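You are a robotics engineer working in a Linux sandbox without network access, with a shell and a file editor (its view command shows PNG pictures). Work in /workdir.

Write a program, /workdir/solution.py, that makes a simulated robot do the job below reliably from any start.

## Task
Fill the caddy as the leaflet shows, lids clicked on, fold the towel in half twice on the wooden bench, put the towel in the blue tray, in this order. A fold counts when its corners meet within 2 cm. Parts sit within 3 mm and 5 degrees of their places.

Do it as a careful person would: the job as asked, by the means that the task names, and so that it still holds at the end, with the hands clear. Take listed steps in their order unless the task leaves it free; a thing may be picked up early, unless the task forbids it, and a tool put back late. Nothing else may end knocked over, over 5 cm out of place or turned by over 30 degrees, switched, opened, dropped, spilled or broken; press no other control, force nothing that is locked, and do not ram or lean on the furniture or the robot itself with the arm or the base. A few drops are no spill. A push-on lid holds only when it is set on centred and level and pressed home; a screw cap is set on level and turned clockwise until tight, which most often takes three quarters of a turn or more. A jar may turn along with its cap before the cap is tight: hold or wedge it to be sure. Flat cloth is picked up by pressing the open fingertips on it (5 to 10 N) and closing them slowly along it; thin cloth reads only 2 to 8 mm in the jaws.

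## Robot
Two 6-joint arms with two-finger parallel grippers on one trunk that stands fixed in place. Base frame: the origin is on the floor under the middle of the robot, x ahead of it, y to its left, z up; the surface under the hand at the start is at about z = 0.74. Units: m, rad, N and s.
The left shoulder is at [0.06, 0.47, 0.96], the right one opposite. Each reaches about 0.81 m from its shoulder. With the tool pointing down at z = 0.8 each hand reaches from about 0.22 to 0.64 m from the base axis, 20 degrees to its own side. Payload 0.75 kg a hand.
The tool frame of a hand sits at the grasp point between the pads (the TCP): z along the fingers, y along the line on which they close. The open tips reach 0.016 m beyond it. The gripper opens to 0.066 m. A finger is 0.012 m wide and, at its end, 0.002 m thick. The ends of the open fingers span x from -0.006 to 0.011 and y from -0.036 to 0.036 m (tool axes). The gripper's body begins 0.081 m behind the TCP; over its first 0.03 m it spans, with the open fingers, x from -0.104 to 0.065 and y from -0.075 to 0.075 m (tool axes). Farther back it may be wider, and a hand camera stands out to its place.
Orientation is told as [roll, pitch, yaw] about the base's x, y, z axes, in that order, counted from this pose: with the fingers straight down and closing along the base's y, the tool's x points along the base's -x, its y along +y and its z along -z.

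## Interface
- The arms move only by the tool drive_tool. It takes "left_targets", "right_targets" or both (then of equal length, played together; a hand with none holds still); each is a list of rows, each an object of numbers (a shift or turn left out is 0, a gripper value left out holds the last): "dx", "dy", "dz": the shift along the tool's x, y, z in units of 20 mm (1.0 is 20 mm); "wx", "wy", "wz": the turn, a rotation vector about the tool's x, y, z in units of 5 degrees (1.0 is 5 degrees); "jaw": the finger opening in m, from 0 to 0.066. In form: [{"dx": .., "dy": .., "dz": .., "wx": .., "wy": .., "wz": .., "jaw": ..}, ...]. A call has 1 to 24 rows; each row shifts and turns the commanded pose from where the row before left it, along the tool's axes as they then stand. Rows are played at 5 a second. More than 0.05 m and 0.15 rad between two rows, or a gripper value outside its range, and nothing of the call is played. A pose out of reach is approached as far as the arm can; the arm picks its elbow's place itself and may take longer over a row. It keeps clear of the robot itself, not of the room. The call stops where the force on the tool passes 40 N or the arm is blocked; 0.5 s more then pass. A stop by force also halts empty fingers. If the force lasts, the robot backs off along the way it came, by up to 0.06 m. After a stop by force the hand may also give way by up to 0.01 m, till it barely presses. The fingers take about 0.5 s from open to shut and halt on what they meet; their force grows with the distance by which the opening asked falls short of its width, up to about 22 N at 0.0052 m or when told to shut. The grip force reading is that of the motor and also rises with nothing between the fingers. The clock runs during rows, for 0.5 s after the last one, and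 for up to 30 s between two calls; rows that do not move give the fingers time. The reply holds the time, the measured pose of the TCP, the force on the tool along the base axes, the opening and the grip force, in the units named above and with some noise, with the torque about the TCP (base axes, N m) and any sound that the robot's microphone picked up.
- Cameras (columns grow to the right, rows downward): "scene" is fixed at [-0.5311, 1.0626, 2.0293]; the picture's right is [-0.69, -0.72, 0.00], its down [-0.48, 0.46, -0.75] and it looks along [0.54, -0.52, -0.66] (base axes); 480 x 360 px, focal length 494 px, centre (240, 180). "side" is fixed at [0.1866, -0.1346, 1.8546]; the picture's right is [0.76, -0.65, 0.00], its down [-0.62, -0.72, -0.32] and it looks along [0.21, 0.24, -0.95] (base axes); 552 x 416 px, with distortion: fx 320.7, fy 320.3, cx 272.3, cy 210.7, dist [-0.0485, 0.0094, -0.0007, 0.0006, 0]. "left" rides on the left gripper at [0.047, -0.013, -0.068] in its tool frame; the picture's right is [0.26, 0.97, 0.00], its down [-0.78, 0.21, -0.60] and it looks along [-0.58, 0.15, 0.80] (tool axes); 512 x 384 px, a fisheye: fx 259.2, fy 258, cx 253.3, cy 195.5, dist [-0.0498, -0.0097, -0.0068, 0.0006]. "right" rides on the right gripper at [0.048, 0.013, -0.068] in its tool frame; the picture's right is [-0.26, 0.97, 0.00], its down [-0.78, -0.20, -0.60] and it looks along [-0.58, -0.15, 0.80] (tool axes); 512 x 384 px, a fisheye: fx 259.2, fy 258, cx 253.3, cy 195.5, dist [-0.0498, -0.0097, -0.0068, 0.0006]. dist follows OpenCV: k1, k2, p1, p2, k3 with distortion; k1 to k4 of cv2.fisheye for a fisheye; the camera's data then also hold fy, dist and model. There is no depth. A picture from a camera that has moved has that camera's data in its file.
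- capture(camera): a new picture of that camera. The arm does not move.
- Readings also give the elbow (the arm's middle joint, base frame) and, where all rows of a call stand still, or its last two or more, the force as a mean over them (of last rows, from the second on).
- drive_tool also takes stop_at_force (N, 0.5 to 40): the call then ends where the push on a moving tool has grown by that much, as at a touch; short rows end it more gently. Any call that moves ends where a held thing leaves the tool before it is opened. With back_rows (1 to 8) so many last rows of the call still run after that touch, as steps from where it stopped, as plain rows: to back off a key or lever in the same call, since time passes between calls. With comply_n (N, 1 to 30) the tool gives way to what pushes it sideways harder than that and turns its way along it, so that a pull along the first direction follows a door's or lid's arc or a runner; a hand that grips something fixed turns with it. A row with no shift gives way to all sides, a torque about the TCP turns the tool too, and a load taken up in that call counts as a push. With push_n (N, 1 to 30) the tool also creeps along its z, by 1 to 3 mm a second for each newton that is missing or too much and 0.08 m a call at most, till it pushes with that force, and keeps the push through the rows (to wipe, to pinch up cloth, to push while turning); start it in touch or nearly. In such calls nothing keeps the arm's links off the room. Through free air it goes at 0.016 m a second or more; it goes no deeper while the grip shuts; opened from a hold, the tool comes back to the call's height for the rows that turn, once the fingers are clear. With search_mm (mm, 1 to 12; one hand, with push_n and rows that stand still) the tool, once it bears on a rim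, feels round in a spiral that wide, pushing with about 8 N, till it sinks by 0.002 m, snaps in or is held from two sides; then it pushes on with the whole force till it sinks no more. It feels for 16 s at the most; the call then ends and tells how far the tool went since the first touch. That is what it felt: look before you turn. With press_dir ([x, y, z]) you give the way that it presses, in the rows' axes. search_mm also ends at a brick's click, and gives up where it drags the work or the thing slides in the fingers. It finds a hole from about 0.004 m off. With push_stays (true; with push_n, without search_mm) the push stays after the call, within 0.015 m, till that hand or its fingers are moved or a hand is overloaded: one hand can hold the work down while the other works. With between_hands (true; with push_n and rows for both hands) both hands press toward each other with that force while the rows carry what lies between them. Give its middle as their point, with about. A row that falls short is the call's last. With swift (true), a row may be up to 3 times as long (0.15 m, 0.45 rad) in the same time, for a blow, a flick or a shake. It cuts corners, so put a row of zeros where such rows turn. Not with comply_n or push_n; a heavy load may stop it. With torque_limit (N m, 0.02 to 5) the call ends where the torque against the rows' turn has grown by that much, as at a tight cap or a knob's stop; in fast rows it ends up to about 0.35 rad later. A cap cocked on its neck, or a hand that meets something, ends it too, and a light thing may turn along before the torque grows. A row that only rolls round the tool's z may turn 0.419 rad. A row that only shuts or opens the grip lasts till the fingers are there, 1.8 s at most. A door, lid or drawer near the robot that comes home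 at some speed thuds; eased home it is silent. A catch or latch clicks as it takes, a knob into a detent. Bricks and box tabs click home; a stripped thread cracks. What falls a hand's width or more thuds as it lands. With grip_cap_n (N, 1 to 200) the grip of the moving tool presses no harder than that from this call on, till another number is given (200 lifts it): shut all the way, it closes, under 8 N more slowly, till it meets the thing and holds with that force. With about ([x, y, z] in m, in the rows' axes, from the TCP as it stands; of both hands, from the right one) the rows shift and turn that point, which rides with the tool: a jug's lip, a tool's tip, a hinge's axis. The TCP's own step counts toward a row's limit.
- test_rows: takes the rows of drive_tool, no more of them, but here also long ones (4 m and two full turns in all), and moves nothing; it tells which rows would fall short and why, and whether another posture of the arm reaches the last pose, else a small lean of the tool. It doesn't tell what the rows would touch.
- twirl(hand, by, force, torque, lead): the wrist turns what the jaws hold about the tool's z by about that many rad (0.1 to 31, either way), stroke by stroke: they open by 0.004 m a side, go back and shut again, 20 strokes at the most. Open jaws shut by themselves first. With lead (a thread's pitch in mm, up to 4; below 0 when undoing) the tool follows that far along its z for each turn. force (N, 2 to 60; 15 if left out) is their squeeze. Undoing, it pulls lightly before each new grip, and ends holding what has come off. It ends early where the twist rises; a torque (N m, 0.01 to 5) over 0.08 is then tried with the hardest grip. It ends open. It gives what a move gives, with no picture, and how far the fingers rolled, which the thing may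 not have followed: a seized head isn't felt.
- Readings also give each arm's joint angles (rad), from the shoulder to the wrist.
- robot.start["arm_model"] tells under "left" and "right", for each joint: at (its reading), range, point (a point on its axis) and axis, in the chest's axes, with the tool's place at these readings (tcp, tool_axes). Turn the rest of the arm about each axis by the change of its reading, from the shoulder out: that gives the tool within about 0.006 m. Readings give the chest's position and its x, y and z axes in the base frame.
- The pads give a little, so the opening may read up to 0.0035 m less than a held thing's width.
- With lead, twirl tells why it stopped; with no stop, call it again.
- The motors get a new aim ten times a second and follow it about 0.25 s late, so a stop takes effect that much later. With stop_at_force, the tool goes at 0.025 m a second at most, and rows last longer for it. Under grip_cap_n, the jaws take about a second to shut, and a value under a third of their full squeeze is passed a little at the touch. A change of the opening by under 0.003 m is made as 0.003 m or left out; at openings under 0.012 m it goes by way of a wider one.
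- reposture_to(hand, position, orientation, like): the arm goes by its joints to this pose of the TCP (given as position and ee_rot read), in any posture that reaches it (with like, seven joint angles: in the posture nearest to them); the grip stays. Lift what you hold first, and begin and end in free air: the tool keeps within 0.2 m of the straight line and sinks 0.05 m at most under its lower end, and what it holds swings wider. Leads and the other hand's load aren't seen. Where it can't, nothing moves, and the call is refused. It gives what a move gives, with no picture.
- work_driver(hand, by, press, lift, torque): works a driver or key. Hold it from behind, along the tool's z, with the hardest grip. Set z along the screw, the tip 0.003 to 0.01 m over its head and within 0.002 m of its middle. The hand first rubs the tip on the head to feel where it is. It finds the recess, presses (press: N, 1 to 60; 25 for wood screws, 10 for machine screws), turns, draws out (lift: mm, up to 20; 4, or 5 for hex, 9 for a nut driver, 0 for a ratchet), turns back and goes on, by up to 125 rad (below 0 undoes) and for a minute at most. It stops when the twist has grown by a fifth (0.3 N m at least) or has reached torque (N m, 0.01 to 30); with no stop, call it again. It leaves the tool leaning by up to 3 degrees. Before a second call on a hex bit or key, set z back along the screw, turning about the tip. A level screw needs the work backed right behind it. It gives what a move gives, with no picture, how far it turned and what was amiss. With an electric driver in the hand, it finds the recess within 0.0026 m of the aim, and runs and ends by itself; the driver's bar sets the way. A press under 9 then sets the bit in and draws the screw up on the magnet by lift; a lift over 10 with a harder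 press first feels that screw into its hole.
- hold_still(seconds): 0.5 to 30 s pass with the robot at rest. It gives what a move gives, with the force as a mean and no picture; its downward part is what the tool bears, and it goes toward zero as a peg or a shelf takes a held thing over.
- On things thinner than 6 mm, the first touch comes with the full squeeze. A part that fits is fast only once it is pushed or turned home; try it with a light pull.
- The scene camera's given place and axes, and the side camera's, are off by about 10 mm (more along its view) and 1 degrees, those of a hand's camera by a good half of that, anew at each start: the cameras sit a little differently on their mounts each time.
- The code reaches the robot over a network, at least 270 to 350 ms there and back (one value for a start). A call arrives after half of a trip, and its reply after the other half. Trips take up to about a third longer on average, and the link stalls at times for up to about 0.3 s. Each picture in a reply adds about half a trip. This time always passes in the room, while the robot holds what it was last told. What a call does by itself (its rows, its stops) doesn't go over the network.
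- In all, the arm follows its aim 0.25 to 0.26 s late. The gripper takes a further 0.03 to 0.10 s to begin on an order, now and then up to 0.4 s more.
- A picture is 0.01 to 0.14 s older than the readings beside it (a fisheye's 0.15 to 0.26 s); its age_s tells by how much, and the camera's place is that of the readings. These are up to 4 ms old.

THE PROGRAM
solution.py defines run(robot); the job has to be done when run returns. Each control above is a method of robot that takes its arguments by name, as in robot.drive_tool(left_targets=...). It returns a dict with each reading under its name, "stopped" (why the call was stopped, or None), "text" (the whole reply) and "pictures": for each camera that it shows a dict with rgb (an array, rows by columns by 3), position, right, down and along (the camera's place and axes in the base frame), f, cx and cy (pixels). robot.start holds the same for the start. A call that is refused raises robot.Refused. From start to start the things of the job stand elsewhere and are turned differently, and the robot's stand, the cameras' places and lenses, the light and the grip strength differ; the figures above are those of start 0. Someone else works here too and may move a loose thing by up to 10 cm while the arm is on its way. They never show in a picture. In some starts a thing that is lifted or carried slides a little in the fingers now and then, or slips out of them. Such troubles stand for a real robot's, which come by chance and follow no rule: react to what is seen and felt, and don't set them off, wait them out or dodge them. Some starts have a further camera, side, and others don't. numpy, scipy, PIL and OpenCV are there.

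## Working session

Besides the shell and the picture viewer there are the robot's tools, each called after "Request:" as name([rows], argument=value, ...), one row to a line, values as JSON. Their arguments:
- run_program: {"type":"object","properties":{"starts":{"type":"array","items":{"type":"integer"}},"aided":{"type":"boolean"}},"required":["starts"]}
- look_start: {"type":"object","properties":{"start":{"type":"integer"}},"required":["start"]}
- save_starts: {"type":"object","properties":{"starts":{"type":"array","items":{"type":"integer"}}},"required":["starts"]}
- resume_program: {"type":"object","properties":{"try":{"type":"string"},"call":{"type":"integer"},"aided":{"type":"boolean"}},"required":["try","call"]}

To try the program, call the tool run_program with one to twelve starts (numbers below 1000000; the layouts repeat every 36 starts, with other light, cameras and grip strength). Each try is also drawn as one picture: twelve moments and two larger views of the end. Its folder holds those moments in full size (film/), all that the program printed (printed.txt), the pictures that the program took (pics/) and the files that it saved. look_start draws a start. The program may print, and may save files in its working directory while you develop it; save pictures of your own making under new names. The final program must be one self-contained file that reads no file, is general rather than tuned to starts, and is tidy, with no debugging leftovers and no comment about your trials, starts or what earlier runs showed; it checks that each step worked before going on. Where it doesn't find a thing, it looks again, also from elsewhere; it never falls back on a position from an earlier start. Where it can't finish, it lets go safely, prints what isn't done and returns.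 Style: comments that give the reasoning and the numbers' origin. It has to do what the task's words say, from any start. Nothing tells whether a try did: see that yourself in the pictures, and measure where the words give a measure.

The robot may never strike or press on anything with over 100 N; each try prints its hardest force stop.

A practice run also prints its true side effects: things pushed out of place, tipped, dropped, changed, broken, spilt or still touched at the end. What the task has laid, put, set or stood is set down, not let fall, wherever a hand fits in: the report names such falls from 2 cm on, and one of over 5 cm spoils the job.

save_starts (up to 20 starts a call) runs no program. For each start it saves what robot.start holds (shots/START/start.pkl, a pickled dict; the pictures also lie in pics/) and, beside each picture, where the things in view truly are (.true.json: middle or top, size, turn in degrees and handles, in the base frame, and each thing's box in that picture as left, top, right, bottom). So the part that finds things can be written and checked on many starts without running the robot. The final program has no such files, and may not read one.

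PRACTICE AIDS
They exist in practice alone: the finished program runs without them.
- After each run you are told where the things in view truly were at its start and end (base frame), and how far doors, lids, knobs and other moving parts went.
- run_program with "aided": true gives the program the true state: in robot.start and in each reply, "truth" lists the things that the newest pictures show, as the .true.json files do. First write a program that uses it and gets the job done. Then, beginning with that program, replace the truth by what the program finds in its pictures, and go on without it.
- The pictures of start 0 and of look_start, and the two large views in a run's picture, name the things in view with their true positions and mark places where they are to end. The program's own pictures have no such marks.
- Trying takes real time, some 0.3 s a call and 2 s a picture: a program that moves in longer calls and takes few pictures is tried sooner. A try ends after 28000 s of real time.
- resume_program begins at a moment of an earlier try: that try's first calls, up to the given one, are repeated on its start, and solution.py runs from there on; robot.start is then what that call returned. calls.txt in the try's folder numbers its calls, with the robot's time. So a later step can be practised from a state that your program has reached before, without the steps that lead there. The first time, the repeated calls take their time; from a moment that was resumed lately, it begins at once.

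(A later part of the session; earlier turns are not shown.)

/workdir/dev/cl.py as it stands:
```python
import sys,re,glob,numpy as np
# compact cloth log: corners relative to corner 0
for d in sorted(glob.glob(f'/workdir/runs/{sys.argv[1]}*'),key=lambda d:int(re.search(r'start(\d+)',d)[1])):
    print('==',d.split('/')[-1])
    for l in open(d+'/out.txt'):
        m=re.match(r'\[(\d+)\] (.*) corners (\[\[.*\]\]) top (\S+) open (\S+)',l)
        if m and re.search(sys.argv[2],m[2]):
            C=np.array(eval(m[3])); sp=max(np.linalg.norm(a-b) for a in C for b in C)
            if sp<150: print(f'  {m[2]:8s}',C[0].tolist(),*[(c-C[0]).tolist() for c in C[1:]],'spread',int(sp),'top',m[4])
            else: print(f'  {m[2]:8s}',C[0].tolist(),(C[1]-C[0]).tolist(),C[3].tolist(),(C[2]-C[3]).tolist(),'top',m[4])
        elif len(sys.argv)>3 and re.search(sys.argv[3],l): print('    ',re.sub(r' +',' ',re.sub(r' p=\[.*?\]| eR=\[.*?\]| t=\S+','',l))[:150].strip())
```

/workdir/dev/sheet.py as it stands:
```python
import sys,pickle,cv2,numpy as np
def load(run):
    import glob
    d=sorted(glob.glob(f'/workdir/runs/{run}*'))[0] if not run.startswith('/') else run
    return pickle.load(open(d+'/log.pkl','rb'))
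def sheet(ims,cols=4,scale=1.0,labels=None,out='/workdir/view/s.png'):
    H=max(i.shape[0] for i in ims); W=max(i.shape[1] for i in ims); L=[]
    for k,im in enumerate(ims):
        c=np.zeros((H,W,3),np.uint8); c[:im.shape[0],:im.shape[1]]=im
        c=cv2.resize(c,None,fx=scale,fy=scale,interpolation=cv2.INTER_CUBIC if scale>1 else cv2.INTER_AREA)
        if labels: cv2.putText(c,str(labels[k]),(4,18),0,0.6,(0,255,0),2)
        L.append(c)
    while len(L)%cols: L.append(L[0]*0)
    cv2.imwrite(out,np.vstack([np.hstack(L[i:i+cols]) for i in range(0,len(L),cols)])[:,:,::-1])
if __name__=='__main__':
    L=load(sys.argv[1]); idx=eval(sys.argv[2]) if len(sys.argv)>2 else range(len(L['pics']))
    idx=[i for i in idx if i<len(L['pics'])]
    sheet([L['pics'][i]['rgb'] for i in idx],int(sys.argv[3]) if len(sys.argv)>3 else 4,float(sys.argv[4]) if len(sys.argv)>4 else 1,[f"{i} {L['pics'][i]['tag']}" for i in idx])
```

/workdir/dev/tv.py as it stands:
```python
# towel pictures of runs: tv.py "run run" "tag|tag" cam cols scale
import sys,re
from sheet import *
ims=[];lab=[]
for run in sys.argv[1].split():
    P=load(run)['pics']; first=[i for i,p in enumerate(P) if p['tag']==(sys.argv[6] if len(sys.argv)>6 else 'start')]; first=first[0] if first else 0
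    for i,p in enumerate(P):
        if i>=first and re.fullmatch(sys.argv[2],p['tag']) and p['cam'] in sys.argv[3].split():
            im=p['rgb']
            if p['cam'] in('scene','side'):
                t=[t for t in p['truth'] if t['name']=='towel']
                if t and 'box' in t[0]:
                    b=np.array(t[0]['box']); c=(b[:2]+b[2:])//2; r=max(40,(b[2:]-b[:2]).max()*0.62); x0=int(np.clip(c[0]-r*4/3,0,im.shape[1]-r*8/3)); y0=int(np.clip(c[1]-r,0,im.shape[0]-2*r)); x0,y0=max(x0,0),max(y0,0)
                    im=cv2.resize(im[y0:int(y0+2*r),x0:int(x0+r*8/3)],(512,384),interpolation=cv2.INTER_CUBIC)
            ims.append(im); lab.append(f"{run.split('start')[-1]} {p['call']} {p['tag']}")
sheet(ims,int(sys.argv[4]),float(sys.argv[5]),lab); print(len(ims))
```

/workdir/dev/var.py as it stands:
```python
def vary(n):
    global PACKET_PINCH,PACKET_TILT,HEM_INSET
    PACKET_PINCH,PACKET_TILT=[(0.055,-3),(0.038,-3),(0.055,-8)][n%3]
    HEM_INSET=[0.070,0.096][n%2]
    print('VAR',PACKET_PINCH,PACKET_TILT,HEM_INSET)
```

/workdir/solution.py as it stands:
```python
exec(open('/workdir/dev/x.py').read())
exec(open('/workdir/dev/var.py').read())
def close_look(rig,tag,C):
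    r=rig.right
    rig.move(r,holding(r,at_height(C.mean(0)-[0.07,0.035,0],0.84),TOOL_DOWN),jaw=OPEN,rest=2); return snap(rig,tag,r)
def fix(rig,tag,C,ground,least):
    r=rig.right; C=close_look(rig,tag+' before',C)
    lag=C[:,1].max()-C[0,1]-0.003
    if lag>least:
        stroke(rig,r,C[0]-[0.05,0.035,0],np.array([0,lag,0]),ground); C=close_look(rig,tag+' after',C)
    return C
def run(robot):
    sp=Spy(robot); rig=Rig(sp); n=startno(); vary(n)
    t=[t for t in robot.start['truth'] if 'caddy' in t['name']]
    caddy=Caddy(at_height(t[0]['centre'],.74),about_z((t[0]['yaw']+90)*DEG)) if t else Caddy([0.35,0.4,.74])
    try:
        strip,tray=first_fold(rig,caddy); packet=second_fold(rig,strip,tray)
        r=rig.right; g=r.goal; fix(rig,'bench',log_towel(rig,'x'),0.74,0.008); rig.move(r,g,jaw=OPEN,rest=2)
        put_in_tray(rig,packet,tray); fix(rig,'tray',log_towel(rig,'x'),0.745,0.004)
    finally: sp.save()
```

```bash
cd /workdir; sed -n 1,36p runs/$(ls runs | grep ^016 | head -1)/solution.py | cut -c1-220; for d in runs/016_*; do grep -v "corners" $d/out.txt | grep -iE "jaw|lift" | tail -4 | sed 's/p=.*F=/F=/' | cut -c1-100 | paste -s; done; echo; sed -n 1,30p runs/$(ls runs | grep ^017 | head -1)/solution.py | cut -c1-220; for d in runs/017_*; do grep -v "corners" $d/out.txt | tail -7 | sed 's/p=.*F=/F=/' | cut -c1-70 | paste -s; done
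```

```text
exec(open('/workdir/dev/x.py').read())
def run(robot):
    sp=Spy(robot); rig=Rig(sp); n=startno()//36; L,R=rig.arms
    K=[dict(),dict(lean=(0,0)),dict(lean=(5,1)),dict(gap=-0.012,w=0.05,static=0,lean=(0,0),push=20),dict(gap=0.003,w=0.05,static=0),dict(push=20)][n%6]; print('variant',K)
    try:
        C=fold1(rig); B=tool_axes(0); X=AHEAD; Y=np.array([0,1.,0])
        rig.move(L,(np.array([0.40,0.30,0.98]),tool_axes(-90*DEG,-10*DEG)))
        for k in range(3):
            u=unit((C[3]+C[2]-C[0]-C[1])*[1,1,0]); f=np.cross(u,UP); p=(C[0]+C[1])/2-f*0.072
            rig.move(R,(at_height(p,0.86),tool_axes(angle_of(f))))
            c=edge_pinch(rig,R,p,-u,tag='two',**K)
            rig.move(R,(at_height(c+u*0.03,0.82),None),(at_height(c+u*0.08,0.885),None),step=0.015,rest=2); D=snap(rig,'lift')
            if min(D[0][2],D[1][2])<0.79: print('FAILED',R.opening); return
            if k==2: break
            rig.move(R,(at_height(c+u*0.0,0.82),None),(at_height(c-u*0.003,0.762),None),step=0.015); rig.grip([R],[0.015,0.03,0.03]); rig.move(R,(R.goal[0]+UP*0.08,None)); C=snap(rig,'back')
        B=R.goal[1]; rig.move(R,(at_height(c-u*0.03,0.93),B),(at_height(c-u*0.10,0.985),B),step=0.015,rest=2); C=snap(rig,'up')
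        e=(C[2]+C[3])/2-f*0.078-u*0.036
        rig.move(R,holding(R,at_height(e-u*0.20,0.95),B),holding(R,at_height(e-u*0.12,0.90),B),holding(R,at_height(e-u*0.04,0.82),B),holding(R,at_height(e,0.756),B),step=0.012,rest=2); snap(rig,'laid')
        rig.grip([R],[0.01,0.02,0.03,0.03])
        rig.move(R,(R.goal[0]+UP*0.06,None),holding(R,at_height(e-u*0.08-f*0.03,0.92),B),jaw=0.03,rest=0); rig.move(R,R.goal,jaw=OPEN,rest=2); C=snap(rig,'fold 2',R)
        if np.ptp(C,0).max()>0.04: return
        if 'lean' not in K: K['lean']=(3.5,3.5)
        c=edge_pinch(rig,R,C.mean(0)-f*0.075,u,tag='four',**K)
        rig.move(R,holding(R,at_height(c-u*0.03,0.82),B),holding(R,at_height(c-u*0.08,0.92),B),holding(R,at_height(c-u*0.15,0.99),B),step=0.015,rest=2); C=snap(rig,'hanging')
        if C[:,2].min()<0.8: print('FAILED',R.opening); return
        tray=rig.tray
        lay_down(rig,{R:(tray.middle-tray.ways[0]*0.07,tool_axes(tray.bearing+90*DEG))},tray.ways[0],0.18,floor=TRAY_FLOOR,clear=0.05)
        rig.move(R,(at_height(tray.middle-[0.03,0,0],0.97),tool_axes(0)),jaw=OPEN); snap(rig,'in tray',R)
    finally: sp.save()
[21] t=39.9 shut r F=[2.6 2.1 7.2] jaw=0.0076	[27] t=54.5 laid l F=[ 1.2 -2.5  3. ] jaw=0.0022	[27] t=54.5 laid r F=[1.3 1.  3.4] jaw=0.0022	two edge 27 h 1.5 z 741.3 F 16.9 16.7 jaw 6.1 e -0.3
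[27] t=51.6 laid r F=[2.  2.9 1.9] jaw=0.0018	two edge 1 h 0.8 z 740.7 F 3.2 6.0 jaw 6.8 e -0.1	two edge None h 0.5 z 740.5 F 11.5 16.1 jaw 2.9 e 4.8	two edge None h 31.1 z 770.9 F 1.6 2.9 jaw 25.4 e 0.0
[27] t=54.9 laid r F=[1.8 2.7 3.2] jaw=0.002	two edge -6 h 0.9 z 740.9 F 17.8 26.5 jaw 9.6 e 6.8	two edge None h 0.7 z 740.6 F 17.2 30.5 jaw 3.2 e 7.8	two edge -20 h 0.7 z 740.7 F 17.4 28.9 jaw 5.8 e 5.5
[27] t=54.2 laid r F=[1.8 1.8 3. ] jaw=0.0021	two edge -2 h 0.5 z 740.6 F 7.6 18.0 jaw 10.8 e 7.0	two edge -7 h 0.4 z 740.4 F 5.1 18.3 jaw 3.7 e 4.3	two edge 14 h 0.7 z 740.7 F 4.0 18.1 jaw 6.2 e 5.6
two edge -21 h 1.8 z 741.8 F 7.4 17.4 jaw 7.8 e 5.9	two edge 21 h 1.8 z 741.7 F 7.6 16.6 jaw 3.3 e 6.1	four edge 20 h 2.4 z 742.4 F 8.5 7.9 jaw 5.9 e 3.6	[106] t=205.8 laid r F=[ 7.2  0.7 -3.7] jaw=0.0044
[27] t=53.8 laid r F=[1.1 1.2 3. ] jaw=0.0018	two edge -1 h 3.1 z 743.1 F 8.7 17.1 jaw 7.1 e 6.8	two edge -11 h 3.1 z 743.0 F 9.9 16.2 jaw 3.0 e 7.4	two edge None h 3.4 z 743.5 F 4.5 14.7 jaw 2.8 e 6.1

exec(open('/workdir/dev/x.py').read())
def run(robot):
    sp=Spy(robot); rig=Rig(sp); n=startno()//36; L,R=rig.arms
    w,mode,h=[(0.036,0,0.016),(0.045,0,0.016),(0.055,0,0.016),(0.036,1,0.022),(0.045,1,0.022),(0.055,1,0.022)][n%6]; print('variant',w,mode,h)
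    try:
        C=fold1(rig); rig.look(L); rig.look(R)
        rig.move(L,(np.array([0.40,0.30,0.98]),tool_axes(-90*DEG,-10*DEG)))
        u=unit((C[3]+C[2]-C[0]-C[1])*[1,1,0]); f=np.cross(u,UP); p=(C[0]+C[1])/2-f*0.074; B=tool_axes(angle_of(f))
        rig.move(R,(at_height(p+u*0.02,0.86),B))
        c=edge_pinch(rig,R,p,-u,w=w,gap=0.004,lean=(1.5,1.5),push=8,tag='two')
        rig.move(R,(at_height(c-u*0.04,0.80),B),(at_height(c-u*0.11,0.985),B),step=0.012,rest=2); C=snap(rig,'up')
        if min(C[0][2],C[1][2])<0.85: print('FAILED',R.opening); return
        ue=np.cross(UP,f); e=(C[2]+C[3])/2-f*0.074-u*(w-0.012)
        rig.move(R,holding(R,at_height(e-u*0.20,0.95),B),holding(R,at_height(e-u*0.12,0.90),B),holding(R,at_height(e-u*0.04,0.82),B),holding(R,at_height(e,0.74+h),B),step=0.012,rest=2); snap(rig,'laid',R)
        release(rig,R,-u,mode)
        rig.move(R,holding(R,at_height(e-u*0.08-f*0.03,0.92),B),jaw=OPEN,rest=2); C=snap(rig,'fold 2',R)
        if np.ptp(C,0).max()>0.04: return
        w=max(w,0.045); c=edge_pinch(rig,R,C.mean(0)-f*0.075,u,w=w,gap=0.004,lean=(3,2),push=8,tag='four')
        rig.move(R,holding(R,at_height(c-u*0.0,0.80),B),holding(R,at_height(c-u*0.06,0.90),B),holding(R,at_height(c-u*0.13,0.99),B),step=0.015,rest=2); C=snap(rig,'hanging')
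        if C[:,2].min()<0.85: print('FAILED',R.opening); return
        tray=rig.tray; a=tray.ways[0]; hang=0.23-w; e=tray.middle-a*(0.11-w+0.012); B=tool_axes(tray.bearing-90*DEG)
        rig.move(R,holding(R,at_height(e+a*(hang+0.04),TRAY_FLOOR+hang+0.06),B),step=0.015,rest=6)
        rig.move(R,holding(R,at_height(e+a*(hang-0.03),TRAY_FLOOR+hang-0.025),B),holding(R,at_height(e+a*0.04,TRAY_FLOOR+0.07),B),holding(R,at_height(e,TRAY_FLOOR+h),B),step=0.012,rest=2); snap(rig,'laid',R)
        release(rig,R,a,mode)
        rig.move(R,(at_height(tray.middle-[0.05,0,0],0.97),tool_axes(0)),jaw=OPEN); snap(rig,'in tray',R)
    finally: sp.save()
[1] t=3.2 cal l F=[-5.   4.8 -3.5] jaw=0.0659	[2] t=3.2 cal r F=[3.9 3.8 1.4] jaw=0.0659	[4] t=7.1 cal l F=[ 7.3 -2.6  1.6] jaw=0.0659	[5] t=7.1 cal r F=[5.3 2.4 2.2] jaw=0.0659	[7] t=11.8 cal l F=[-4.7  2.3 -0.9] jaw=0.0659	[8] t=11.8 cal r F=[-9.  -4.1 -4.1] jaw=0.0659	bench [ 0.6082 -0.0039  0.74  ] [array([-4.3,  0.3,  0.5]), array([ 3.
[21] t=40.1 shut l F=[0.8 0.1 4.3] jaw=0.0018	[21] t=40.1 shut r F=[0.7 0.5 5.3] jaw=0.002	[27] t=55.6 laid l F=[ 1.2 -1.7  3.8] jaw=0.0018	[27] t=55.6 laid r F=[1.4 3.  2. ] jaw=0.002	two edge 0 h 0.7 z 740.7 F 1.5 14.2 jaw 5.2 e 4.8	four edge -3 h 1.4 z 741.5 F 7.8 5.7 jaw 3.1 e 1.8	FAILED 0.0029
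[21] t=37.4 shut l F=[0.2 0.  5.3] jaw=0.002	[21] t=37.4 shut r F=[-3.2 -1.4  6. ] jaw=0.002	[27] t=53.1 laid l F=[ 1.5 -3.2  2.6] jaw=0.002	[27] t=53.1 laid r F=[1.5 3.  3.7] jaw=0.002	two edge -6 h 0.8 z 740.8 F 3.5 13.2 jaw 8.1 e 3.5	four edge 8 h 3.7 z 743.7 F 6.8 7.0 jaw 14.2 e 1.9	FAILED 0.0133
[8] t=12.1 cal r F=[-9.3 -4.4 -3.5] jaw=0.066	bench [0.5559 0.0509 0.74  ] [array([-2.6,  0.3, -1.8]), array([-8.2, 	[21] t=36.4 shut l F=[-1.9  1.   7.7] jaw=0.002	[21] t=36.4 shut r F=[2.5 1.5 8.9] jaw=0.002	[27] t=50.9 laid l F=[ 1.3 -1.   2.2] jaw=0.002	[27] t=50.9 laid r F=[1.2 1.4 3. ] jaw=0.002	two edge -8 h 6.1 z 746.3 F 3.2 11.6 jaw 3.1 e 4.3
[21] t=35.9 shut l F=[-0.5 -0.2  5.4] jaw=0.002	[21] t=35.9 shut r F=[ 3.3  1.7 11.3] jaw=0.002	[27] t=50.1 laid l F=[ 0.4 -5.3  2.8] jaw=0.002	[27] t=50.1 laid r F=[1.4 3.9 3.3] jaw=0.002	two edge -5 h 1.7 z 741.7 F 3.5 14.8 jaw 5.1 e 4.3	four edge 11 h 2.7 z 742.7 F 7.7 7.4 jaw 3.1 e 5.5	FAILED 0.0031
[8] t=11.9 cal r F=[-11.   -5.1  -4.4] jaw=0.066	bench [ 0.5232 -0.0023  0.74  ] [array([ 0.7,  0.5, -0.9]), array([ 0.	[21] t=38.1 shut l F=[ 3.  -3.7  6.3] jaw=0.0021	[21] t=38.1 shut r F=[2.2 0.7 9.5] jaw=0.0021	[27] t=53.6 laid l F=[ 1.6 -2.2  3.4] jaw=0.0021	[27] t=53.6 laid r F=[1.7 1.2 3. ] jaw=0.0021	two edge -1 h 1.3 z 741.4 F 4.6 15.6 jaw 10.1 e 4.5
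[21] t=37.4 shut l F=[ 7.3 -6.2  8.6] jaw=0.0019	[21] t=37.4 shut r F=[1.3 0.2 9.2] jaw=0.0019	[27] t=51.7 laid l F=[ 0.6 -3.   2.7] jaw=0.0019	[27] t=51.7 laid r F=[1.8 4.3 3.2] jaw=0.0019	two edge -3 h 0.8 z 740.9 F 2.1 12.8 jaw 4.8 e 4.8	four edge 1 h 2.1 z 742.1 F 8.2 7.5 jaw 3.3 e 4.3	FAILED 0.0033
bench [ 0.5619 -0.05    0.74  ] [array([0.3, 0.2, 3.6]), array([0. , 0	[21] t=40.1 shut l F=[0.2 0.7 8.1] jaw=0.0018	[21] t=40.1 shut r F=[0.8 0.9 6.4] jaw=0.0018	[27] t=55.0 laid l F=[ 1.3 -1.7  2.1] jaw=0.0018	[27] t=55.0 laid r F=[0.  1.5 2.1] jaw=0.0021	two edge -2 h 1.3 z 741.4 F 7.2 16.6 jaw 11.5 e 6.4	four edge 1 h 1.0 z 741.0 F 4.5 6.5 jaw 4.1 e 5.3
```

```bash
cd /workdir; for r in 012 013 014 015; do echo "#### $r"; grep -h -E "pinch\(" runs/$(ls runs | grep ^$r | head -1)/solution.py | tail -2 | cut -c1-260; for d in runs/${r}_*; do awk '/fold 1 corners/{f=1} f' $d/out.txt | grep -E "shut|corners" | head -5 | sed -E 's/\[[0-9]+\] (t=[0-9.]+ )?//; s/p=.*F=\[.* ([-0-9.]+) *\]/F\1/; s/ top .*//; s/corners//; s/, /,/g' | grep -E "shut|up|hanging" | head -2 | paste -s | cut -c1-150; done; done
```

```text
#### 012
        pinch(rig,{R:(c,A)},w2,push); towel(rig,'pinched'); rig.look(L)
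        pinch(rig,{R:(q,A)},w,push); towel(rig,'pinched'); rig.look(L)
shut r F8.1 jaw=0.0034	half up  [[467,-127,742],[474,-119,742],[456,238,742],[455,232,741]]
shut r F8.1 jaw=0.0022	half up  [[419,-172,741],[433,-139,742],[437,235,741],[426,169,742]]
shut r F9.1 jaw=0.0036	half up  [[476,-132,741],[472,-127,743],[480,236,743],[479,234,741]]
shut r F7.7 jaw=0.0036	half up  [[447,-134,742],[457,-117,741],[459,234,742],[460,228,741]]
shut r F13.6 jaw=0.0043	half up  [[477,-120,742],[488,-111,741],[463,237,742],[462,232,741]]
shut r F1. jaw=0.045	half up  [[291,-81,741],[600,-81,741],[463,271,743],[470,262,741]]
#### 013
        pinch(rig,{R:(q,A)}); towel(rig,'pinched')
        pinch(rig,{R:(q,A)}); towel(rig,'pinched')
shut r F8.4 jaw=0.0038	hanging  [[435,-50,779],[444,-48,788],[405,-29,785],[385,-58,787]]
shut r F8.3 jaw=0.0022	hanging  [[402,-170,741],[448,-106,784],[410,-86,781],[368,-19,741]]
shut r F8.8 jaw=0.0026	hanging  [[446,-145,783],[432,-164,789],[452,-108,795],[463,-121,800]]
shut r F9.4 jaw=0.004	hanging  [[378,-77,741],[341,-31,778],[441,-63,787],[366,35,741]]
#### 014
            pinch(rig,{R:(q,B)},w); snap(rig,'pinched',L)
            pinch(rig,{L:(pf,AL),R:(pn,AR)},w); snap(rig,'pinched',L,R)
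shut r F8.9 jaw=0.0061	up  [[420,-260,940],[428,-262,945],[445,94,742],[446,88,741]]

shut l F0.6 jaw=0.0	shut r F1.7 jaw=0.0
shut r F2.8 jaw=0.0126	up  [[416,-251,934],[425,-253,938],[443,105,742],[442,100,741]]
shut r F7.4 jaw=0.0045	up  [[431,-218,954],[435,-227,961],[459,111,743],[458,108,741]]
#### 015
        pinch(rig,{R:(q,A)},w); snap(rig,'pinched',R)
shut r F8.3 jaw=0.0065	up  [[406,-363,788],[411,-335,926],[474,11,741],[457,27,741]]
shut r F20.7 jaw=0.0	up  [[426,-291,742],[439,-286,741],[444,173,743],[446,165,741]]
shut r F5.1 jaw=0.0017	up  [[325,-367,804],[334,-348,895],[436,29,743],[435,26,741]]
shut r F5.9 jaw=0.0032	up  [[417,-263,973],[416,-283,967],[437,45,742],[437,41,741]]
shut r F4.7 jaw=0.0019	up  [[315,-333,798],[363,-366,918],[440,2,743],[438,1,741]]
shut r F7.5 jaw=0.007	up  [[421,-286,962],[431,-287,961],[445,52,743],[446,46,741]]
```

```bash
cd /workdir/dev; python tv.py "040_start48 040_start49 040_start50 040_start51 040_start53 040_start54 040_start56 040_start57 040_start58 040_start59" "fold 2" "right" 5 0.62
```

```text
Traceback (most recent call last):
  File "/workdir/dev/tv.py", line 16, in <module>
    sheet(ims,int(sys.argv[4]),float(sys.argv[5]),lab); print(len(ims))
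    ~~~~~^^^^^^^^^^^^^^^^^^^^^^^^^^^^^^^^^^^^^^^^^^^^^
  File "/workdir/dev/sheet.py", line 7, in sheet
    H=max(i.shape[0] for i in ims); W=max(i.shape[1] for i in ims); L=[]
ValueError: max() iterable argument is empty
```

View /workdir/view/s.png

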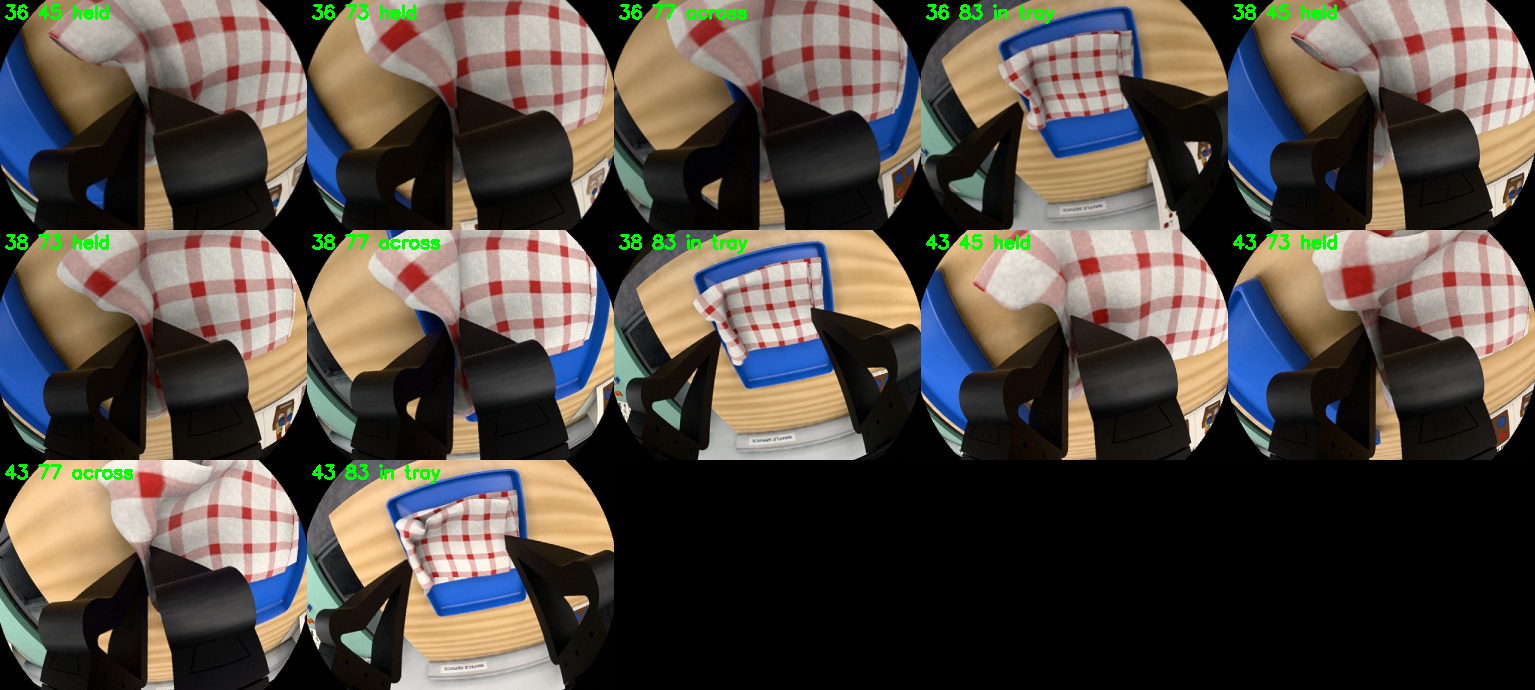

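```bash
cd /workdir/dev; python tv.py "040_start48 040_start49 040_start50 040_start51 040_start53 040_start54 040_start56 040_start57 040_start58 040_start59" "packet" "right" 5 0.66
```

```text
10
```

View /workdir/view/s.png

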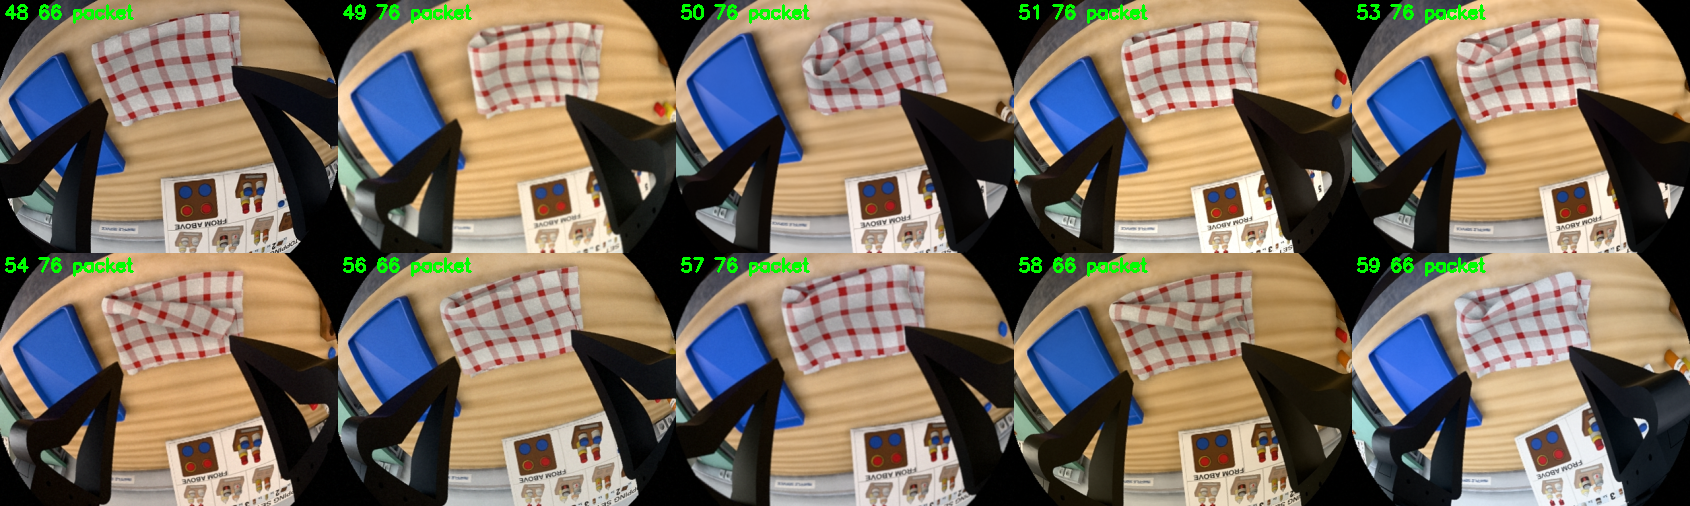

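```bash
cd /workdir; python dev/cl.py 013 "hanging|ready|laid|fold|tray" "shut" | sed 's/  */ /g; s/,//g' | cut -c1-100 | head -64; sed -n 22,53p runs/$(ls runs | grep ^013 | head -1)/solution.py | cut -c1-240
```

```text
== 013_start0
 [21] shut l e=[0.1 0.9 0. ] F=[ 0.9 -1.1 6. ] jaw=0.0023
 [21] shut r e=[-2. -2.2 -0.2] F=[2.7 3.3 8. ] jaw=0.0023
 ready [495 -167 772] [15 16 -8] [495 270 769] [17 9 6] top 0.929
 laid [439 -187 741] [9 7 0] [447 273 741] [-1 5 1] top 0.771
 fold 1 [439 -188 741] [9 8 0] [446 273 741] [-1 5 1] top 0.757
 [41] shut r e=[-0.1 -0.3 0. ] F=[-2.1 -2.5 8.4] jaw=0.0038
 hanging [435 -50 779] [9 2 9] [-30 21 6] [-50 -8 8] spread 59 top 1.024
 ready [406 -239 776] [10 1 9] [-29 18 7] [-50 -9 8] spread 60 top 1.021
 laid [419 -187 741] [9 7 0] [-35 22 0] [-48 6 1] spread 57 top 0.786
 fold 2 [419 -188 741] [9 7 0] [-35 23 0] [-48 6 1] spread 57 top 0.78
 [62] shut r e=[ 0.2 -5. 0. ] F=[-0.3 -1.6 8.4] jaw=0.0068
 hanging [388 -116 794] [15 -9 13] [-27 9 5] [-70 13 7] spread 88 top 1.046
 ready [570 -270 783] [18 18 15] [-16 -28 7] [-23 -71 10] spread 98 top 1.033
 laid [512 -247 747] [-11 12 -1] [-51 -41 -1] [-34 -77 -1] spread 91 top 0.811
 in tray [516 -249 747] [-11 13 -1] [-53 -39 -1] [-36 -76 -1] spread 92 top 0.812
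== 013_start43
 [21] shut l e=[0.7 1.7 0. ] F=[ 0.8 -2.2 14.6] jaw=0.0022
 [21] shut r e=[-0.9 -0.9 -0.1] F=[-1.1 0.3 8.7] jaw=0.0019
 ready [507 -244 773] [16 15 -9] [518 212 762] [13 5 4] top 0.927
 laid [442 -248 742] [12 5 -1] [457 209 741] [2 9 1] top 0.776
 fold 1 [441 -248 742] [12 6 -1] [457 210 741] [2 8 1] top 0.758
 [41] shut r e=[-0.1 -1.6 0.2] F=[-0.6 1.3 8.8] jaw=0.0026
 hanging [446 -145 783] [-14 -19 6] [6 37 12] [17 24 17] spread 59 top 1.017
 ready [441 -320 783] [-22 -19 5] [5 36 11] [19 18 17] spread 61 top 1.016
 laid [488 -225 741] [-114 -11 6] [-43 104 0] [-39 20 0] spread 135 top 0.792
 fold 2 [487 -225 741] [-115 -11 7] [-42 104 0] [-38 20 0] spread 136 top 0.788
 [62] shut r e=[ 1.4 -3.5 0. ] F=[-0.3 -0.6 9.1] jaw=0.0085
 hanging [473 -223 817] [-35 10 -3] [-9 53 -1] [-17 37 0] spread 53 top 1.037
 ready [663 -296 806] [-9 -39 -2] [-54 -10 0] [-34 -19 0] spread 54 top 1.026
 laid [545 -274 746] [12 -43 1] [-20 -34 0] [-10 -46 1] spread 47 top 0.804
 in tray [546 -274 746] [12 -44 2] [-20 -34 0] [-10 -46 1] spread 47 top 0.784
== 013_start91
 [21] shut l e=[-1.3 1.1 0.2] F=[ 2.7 -1.5 7.4] jaw=0.0023
 [21] shut r e=[-3. -0.2 -0.1] F=[-1.1 0. 9.1] jaw=0.0022
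 ready [493 -160 756] [19 9 -6] [495 280 769] [14 8 5] top 0.929
 laid [438 -177 741] [10 7 0] [447 284 741] [-3 6 1] top 0.779
 fold 1 [440 -177 742] [10 7 -1] [447 284 741] [-3 6 1] top 0.756
 [41] shut r e=[ 0.1 -5.5 -0.3] F=[1.8 2.1 9.4] jaw=0.004
 hanging [378 -77 741] [-37 46 37] [63 14 46] [-12 112 0] spread 131 top 1.006
 ready [319 -178 741] [0 -35 45] [322 -151 741] [87 -120 51] top 1.012
 laid [321 -175 741] [8 8 19] [126 51 25] [-2 44 0] spread 138 top 0.795
 fold 2 [321 -175 742] [6 5 16] [126 49 23] [-2 44 -1] spread 137 top 0.796
 [62] shut r e=[-0.1 -1.5 0. ] F=[-6.7 -9.6 8.3] jaw=0.0023
 hanging [306 -135 741] [12 19 61] [263 -100 741] [138 -26 56] top 1.023
 ready [509 -320 746] [42 -2 41] [492 -365 746] [94 115 40] top 1.009
 laid [508 -310 748] [-2 -11 9] [-15 65 1] [-30 -53 -2] spread 118 top 0.791
 in tray [508 -310 750] [0 -11 7] [-14 65 -2] [-30 -53 -4] spread 119 top 0.791
== 013_start130
 [21] shut l e=[-2.6 0. 0.2] F=[-9.1 6.2 7.7] jaw=0.0022
 [21] shut r e=[-1.2 0.2 -0.3] F=[-2.2 -1.4 6.8] jaw=0.0022
 ready [506 -232 774] [15 12 -8] [510 221 758] [10 6 5] top 0.928
 laid [442 -241 742] [13 6 -1] [455 219 741] [3 5 1] top 0.776
 fold 1 [441 -240 742] [13 6 -1] [455 220 741] [2 5 1] top 0.757
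 [41] shut r e=[ 1.2 -2.5 -0.1] F=[5. 5.6 8.3] jaw=0.0022
 hanging [402 -170 741] [46 64 43] [368 -19 741] [42 -67 40] top 1.016
 ready [379 -191 741] [61 -68 49] [22 -60 42] [-41 -1 0] spread 131 top 1.015
 laid [387 -179 741] [41 -39 0] [4 -30 1] [-57 0 5] spread 105 top 0.791
 fold 2 [387 -179 741] [42 -40 0] [4 -30 1] [-56 0 4] spread 105 top 0.79
 [62] shut r e=[ 0.1 -0.9 -0.1] F=[-0.8 -2.1 7.5] jaw=0.0022
 hanging [378 -171 741] [45 7 71] [25 31 59] [-56 22 0] spread 124 top 1.028
 ready [517 -352 747] [109 37 47] [92 25 31] [6 104 9] spread 128 top 1.009
 laid [489 -356 746] [55 27 6] [54 27 3] [-12 86 6] spread 89 top 0.797
 in tray [489 -356 746] [55 27 4] [54 27 1] [-12 86 6] spread 89 top 0.796
        x=max(0.31,b[0]-0.34+0.05)
        lay_down(rig,{a:(np.array([x,mid[1]+a.side*half,0]),tool_axes(-a.side*90*DEG)) for a in P},AHEAD,0.14,lean=[25,0,25,0][n%4]*DEG)
        c=np.array([x+0.06,mid[1],0.744])
        rig.play({a:a.path((at_height(a.goal[0],0.93),None),holding(a,at_height(c+[-0.04,a.side*0.13,0],0.99),tool_axes(0)),jaw=OPEN,rest=2) for a in P})
        C=towel(rig,'fold 1'); H={a:rig.look(a) for a in P}
        S=find_patch(list(H.values()),cloth_evidence,Patch(c,0,(0.16,0.46)),0.05,9*DEG); f,u=S.ways
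        o=C.mean(0); ut=unit(C[3]+C[2]-C[0]-C[1]); print('strip',S.middle,S.bearing/DEG,[[cloth_end(H[a],S.middle+u*k,s*f,0.08) for s in(1,-1)] for k in(-0.15,0,0.15) for a in [R if k<=0 else L]])
        M={a:halfway(H[a],S.middle,u,0.46) for a in P}; print('ends',[[cloth_end(H[a],S.middle,s*u,0.23) for s in(1,-1)] for a in P])
        A=R.leaned(at_height(S.middle,0.80),tool_axes(S.bearing),f)
        rig.play({L:L.path((np.array([0.36,0.36,1.0]),tool_axes(-70*DEG))),R:R.path((at_height(S.middle,0.81)-A[:,2]*TIP,A),jaw=PINCH,rest=2)}); sp.tag='low2'; v=rig.look(R)
        Q=[]
        for a in P:
            if M[a] is None: continue
            q=same_spot(H[a],M[a],v); print('aim2',a.name,round((M[a]-o)@ut*1000),q is not None and round((q-o)@ut*1000),same_spot.debug)
            if q is not None: Q.append(q)
        q=np.mean(Q,0) if Q else S.middle; q=q+f*((S.middle-q)@f)
        pinch(rig,{R:(q,A)}); towel(rig,'pinched')
        B=tool_axes(0); rim=tray.middle[1]+0.108
        rig.move(R,holding(R,at_height(q,0.82),B),holding(R,at_height(q-u*0.04,0.92),B),holding(R,at_height(q-u*0.10,1.0),B),step=0.015,rest=2); towel(rig,'hanging'); rig.look(L)
        e=np.array([max(0.35,b[0]-0.34+0.11),rim+0.245,0])
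        lay_down(rig,{R:(e,B)},np.array([0,-1.,0]),0.21,clear=0.05)
        c=at_height(e-[0,0.09,0],0.748)
        rig.move(R,holding(R,at_height(c-[0.03,0.02,0],0.95),B),jaw=OPEN,rest=2); C=towel(rig,'fold 2'); v=rig.look(R); rig.look(L)
        F=find_patch([v],cloth_evidence,Patch(c,0,(0.16,0.22)),0.06,15*DEG); f,u=F.ways; end=cloth_end(v,F.middle,u,0.11)
        print('folded',F.middle,F.bearing/DEG,end,cloth_end(v,F.middle,-u,0.11),[cloth_end(v,F.middle,s*f,0.08) for s in(1,-1)])
        q=F.middle+u*((end or 0.11)-[0.021,0.021,0.012,0.012][n%4]); A=R.leaned(at_height(q,0.80),tool_axes(F.bearing),f)
        rig.move(R,(at_height(q,0.81)-A[:,2]*TIP,A),jaw=PINCH)
        pinch(rig,{R:(q,A)}); towel(rig,'pinched')
        rig.move(R,holding(R,at_height(q-u*0.02,0.82),B),holding(R,at_height(q-u*0.08,0.92),B),holding(R,at_height(q-u*0.15,1.01),B),step=0.015,rest=2); towel(rig,'hanging'); rig.look(L)
        lay_down(rig,{R:(tray.middle-tray.ways[0]*0.10,tool_axes(tray.bearing+90*DEG))},tray.ways[0],0.19,floor=TRAY_FLOOR,clear=0.06)
        rig.move(R,(at_height(tray.middle-[0.05,0,0],1.0),tool_axes(0)),jaw=OPEN); towel(rig,'in tray'); rig.look(R); print('tray',tray.middle)
    finally: sp.save()
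```

```bash
cd /workdir; ls; ls dev src; wc -l src/*.py; cat src/f_cloth.py
```

```text
dev
pics
runs
shots
solution.py
src
start0
tab.py
view
dev:
__pycache__
aid.py
build.py
c1.py
c2.py
cache
cal_0.pkl
cal_108.pkl
cal_36.pkl
cal_72.pkl
cam.py
cams005.pkl
cams_start.pkl
cl.py
cs.py
e1.py
e2.py
ed.py
f1.py
f2.py
fake.py
fit0.py
g1.py
g2.py
g3.py
g4.py
h1.py
h2.py
h_caddy_old.py
k1.py
k2.py
k3.pkl
k3.py
k4.py
kin.py
lay.py
lib0.py
m1.py
o.sh
o0
o1
p1.py
paints.pkl
plot.py
pp.py
ps.sh
q1.py
q10.py
q11.py
q12.py
q13.py
q14.py
q15.py
q16.py
q17.py
q18.py
q2.py
q20.py
q21.py
q22.py
q23.py
q24.py
q25.py
q3.py
q4.py
q5.py
q6.py
q7.py
q8.py
q9.py
rp.py
sheet.py
sol_all.py
sol_parts.py
sol_probe.py
sol_towel.py
src_v1
t1.py
t2.py
t3.py
t4.py
t5.py
tv.py
v1.py
v2.py
v3.py
var.py
w1.py
w2.py
w3.py
w4.py
x.py

src:
a_base.py
b_calib.py
c_shapes.py
d_find.py
e_clothsee.py
f_cloth.py
g_towel.py
h_caddy.py
i_run.py
  515 src/a_base.py
  107 src/b_calib.py
  261 src/c_shapes.py
   70 src/d_find.py
  102 src/e_clothsee.py
  129 src/f_cloth.py
  192 src/g_towel.py
  507 src/h_caddy.py
   36 src/i_run.py
 1919 total


# ---------------------------------------------------------------- handling cloth

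PINCH = 0.040       # opening for a pinch from above: the pleat is then deep enough to hold
EDGE_PINCH = 0.055  # opening for a pinch at an edge; with less, the corners flop over when it is laid down
CLOTH_PUSH = 9.0    # newtons on the fingertips
AHEAD = np.array([1.0, 0.0, 0.0])


def tips_at(point, axes):
    """The pose that has the fingertips at this point."""
    return point - axes[:, 2] * TIP, axes


def holding(arm, tips, axes):
    """The pose that has the fingertips at this point, leaned as little as the arm's reach allows."""
    return tips_at(tips, arm.leaned(tips + UP * TIP, axes))


def holds_cloth(*arms):
    return all(arm.opening > 0.0008 for arm in arms)    # a layer reads 1 mm


def release_cloth(rig, arms):
    """Opens a little, so that the fingers don't spread the cloth, and draws them out along their length."""
    rig.grip(arms, [0.024] * 3)
    rig.play({arm: arm.path((arm.goal[0] - arm.goal[1][:, 2] * 0.06, None), step=0.012, rest=0) for arm in arms})


def pinch(rig, places, width, slide=None, push=CLOTH_PUSH):
    """Presses the open fingertips on the cloth and shuts them slowly. places: arm -> (tips' point, axes).

    With slide, the hand moves that way as it shuts, so that one finger stays put and the other sweeps to it.
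    True if every hand has cloth after a short lift; else they let go.
    """
    arms = list(places)

    def above(arm, height):
        point, axes = places[arm]
        return tips_at(at_height(point, BENCH_Z + height), axes)

    for height, step in ((0.02, 0.015), (0.016, 0.01)):
        rig.play({arm: arm.path(above(arm, height), step=step, jaw=width) for arm in arms})
    rig.play({arm: arm.path(above(arm, 0), step=0.005, rest=0) + [(*above(arm, 0), width, push / 2)] * 2
              for arm in arms}, free=False)
    # The cloth's thickness and the height's error are now in the reading: push on from there.
    poses = {arm: (at_height(arm.goal[0], arm.position[2]), arm.goal[1]) for arm in arms}
    for arm in arms: show(rig,arm,'touch')  #D
    rig.play({arm: [(*poses[arm], width, push)] for arm in arms}, free=False)

    def row(arm, jaw, force):
        return poses[arm][0] + (0 if slide is None else slide * (width - jaw) / 2), poses[arm][1], jaw, force

    jaws = [*np.arange(width - 0.0035, 0, -0.0035), 0, 0, 0]    # smaller steps than 3 mm are left out
    for _ in range(3):      # cloth that shifts between the pads can stop the call
        if rig.play({arm: [row(arm, jaw, push) for jaw in jaws] for arm in arms}, free=False):
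            break
        jaws = [jaw for jaw in jaws if jaw < max(arm.opening for arm in arms)] + [0]
    for arm in arms: show(rig,arm,'shut')  #D
    rig.play({arm: [row(arm, 0, push / 2)] + arm.path((row(arm, 0, 0)[0] + UP * 0.02, None), step=0.007)
              for arm in arms})
    if holds_cloth(*arms):
        return True
    rig.play({arm: arm.path(above(arm, 0.008), step=0.01) for arm in arms})
    release_cloth(rig, arms)
    return False


def pinch_edge(rig, arm, point, outward, width, tilt, gap):
    """Takes all layers at the edge near this point: one fingertip starts on the bench and sweeps them to the other.

    The tilt makes up for the layers under the inner fingertip. Returns where the edge lay,
    or None if it wasn't there or wasn't caught.
    """
    ahead = np.cross(outward, UP)
    ahead *= np.sign(ahead[0])
    axes = turn(np.cross(UP, outward) * tilt) @ tool_axes(angle_of(ahead))
    axes = arm.leaned(at_height(point - outward * width, BENCH_Z + TIP), axes, ahead)
    rig.move(arm, tips_at(at_height(point + outward * (gap - width / 2), BENCH_Z + 0.05), axes), jaw=width, rest=2)
    rig.robot.tag='hover'  #D
    end = cloth_end(rig.look(arm), at_height(point, BENCH_Z + 0.002), outward, 0.0)
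    print('edge',end)  #D
    if end is None:
        return None
    point = point + outward * end
    return point if pinch(rig, {arm: (point + outward * (gap - width / 2), axes)}, width, -outward, 8.0) else None


def lay_down(rig, ends, way, hanging, lean):
    """Lays hanging cloth flat, so that it trails along that way. ends: arm -> (where the tips end, upright axes).

    The hem first meets the ground at a shallow angle, so that every layer trails the same way;
    then the hands sink no faster than they draw, which keeps the cloth from piling up.
    """
    def pose(arm, back, height, share=0.0):
        end, axes = ends[arm]
        return holding(arm, at_height(end + way * back, BENCH_Z + height), turn(np.cross(way, UP) * lean * share) @ axes)

    rig.play({arm: arm.path(pose(arm, hanging + 0.06, hanging + 0.03), step=0.015, rest=6) for arm in ends})
    paths = {}
    for arm in ends:
        stops = [arm.goal, pose(arm, hanging - 0.03, hanging - 0.025), pose(arm, 0.05, 0.045, 0.4), pose(arm, 0, 0.012, 1)]
        paths[arm] = [row for a, b, count in zip(stops, stops[1:], (8, 11, 5)) for row in between(a, b, count, 0.0)]
    rig.play(paths)
    snap(rig,'laid',*ends)  #D
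    release_cloth(rig, list(ends))


def stroke(rig, arm, start, shift, ground, push=4.0):
    """Draws the top layer along by this shift with the shut fingertips."""
    axes = arm.leaned(at_height(start + shift, ground + TIP), TOOL_DOWN)
    above = tips_at(at_height(start, ground + 0.02), axes)
    rig.move(arm, (above[0] + UP * 0.04, axes), above, step=0.015, jaw=0.004)
    rig.move(arm, (above[0] - UP * 0.004, axes))
    low = above[0] - UP * 0.017
    rig.play({arm: arm.path((low, axes), step=0.005, rest=0) + [(low, axes, 0.004, push)] * 2}, free=False)
    show(rig,arm,'stroke0')  #D
    first, aim = arm.position, at_height(low, arm.position[2])
    for _ in range(3):      # the arm gives under the friction, so it goes on until it has come far enough
        left = (shift - (arm.position - first)) * [1, 1, 0]
        if np.linalg.norm(left) < 0.002:
            break
        rig.play({arm: [(aim + left * t, axes, 0.004, push) for t in (0.2, 0.4, 0.6, 0.8, 1)]}, free=False)
        aim = aim + left
        show(rig,arm,'stroke1')  #D
    here = at_height(arm.position, aim[2])
    rig.play({arm: [(here, axes, 0.004), (here + UP * 0.01, axes, 0.004), (here + UP * 0.03, axes, 0.004)]})
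    print('stroke',(shift*1000).round(1),((here-first)*1000).round(1))  #D
```

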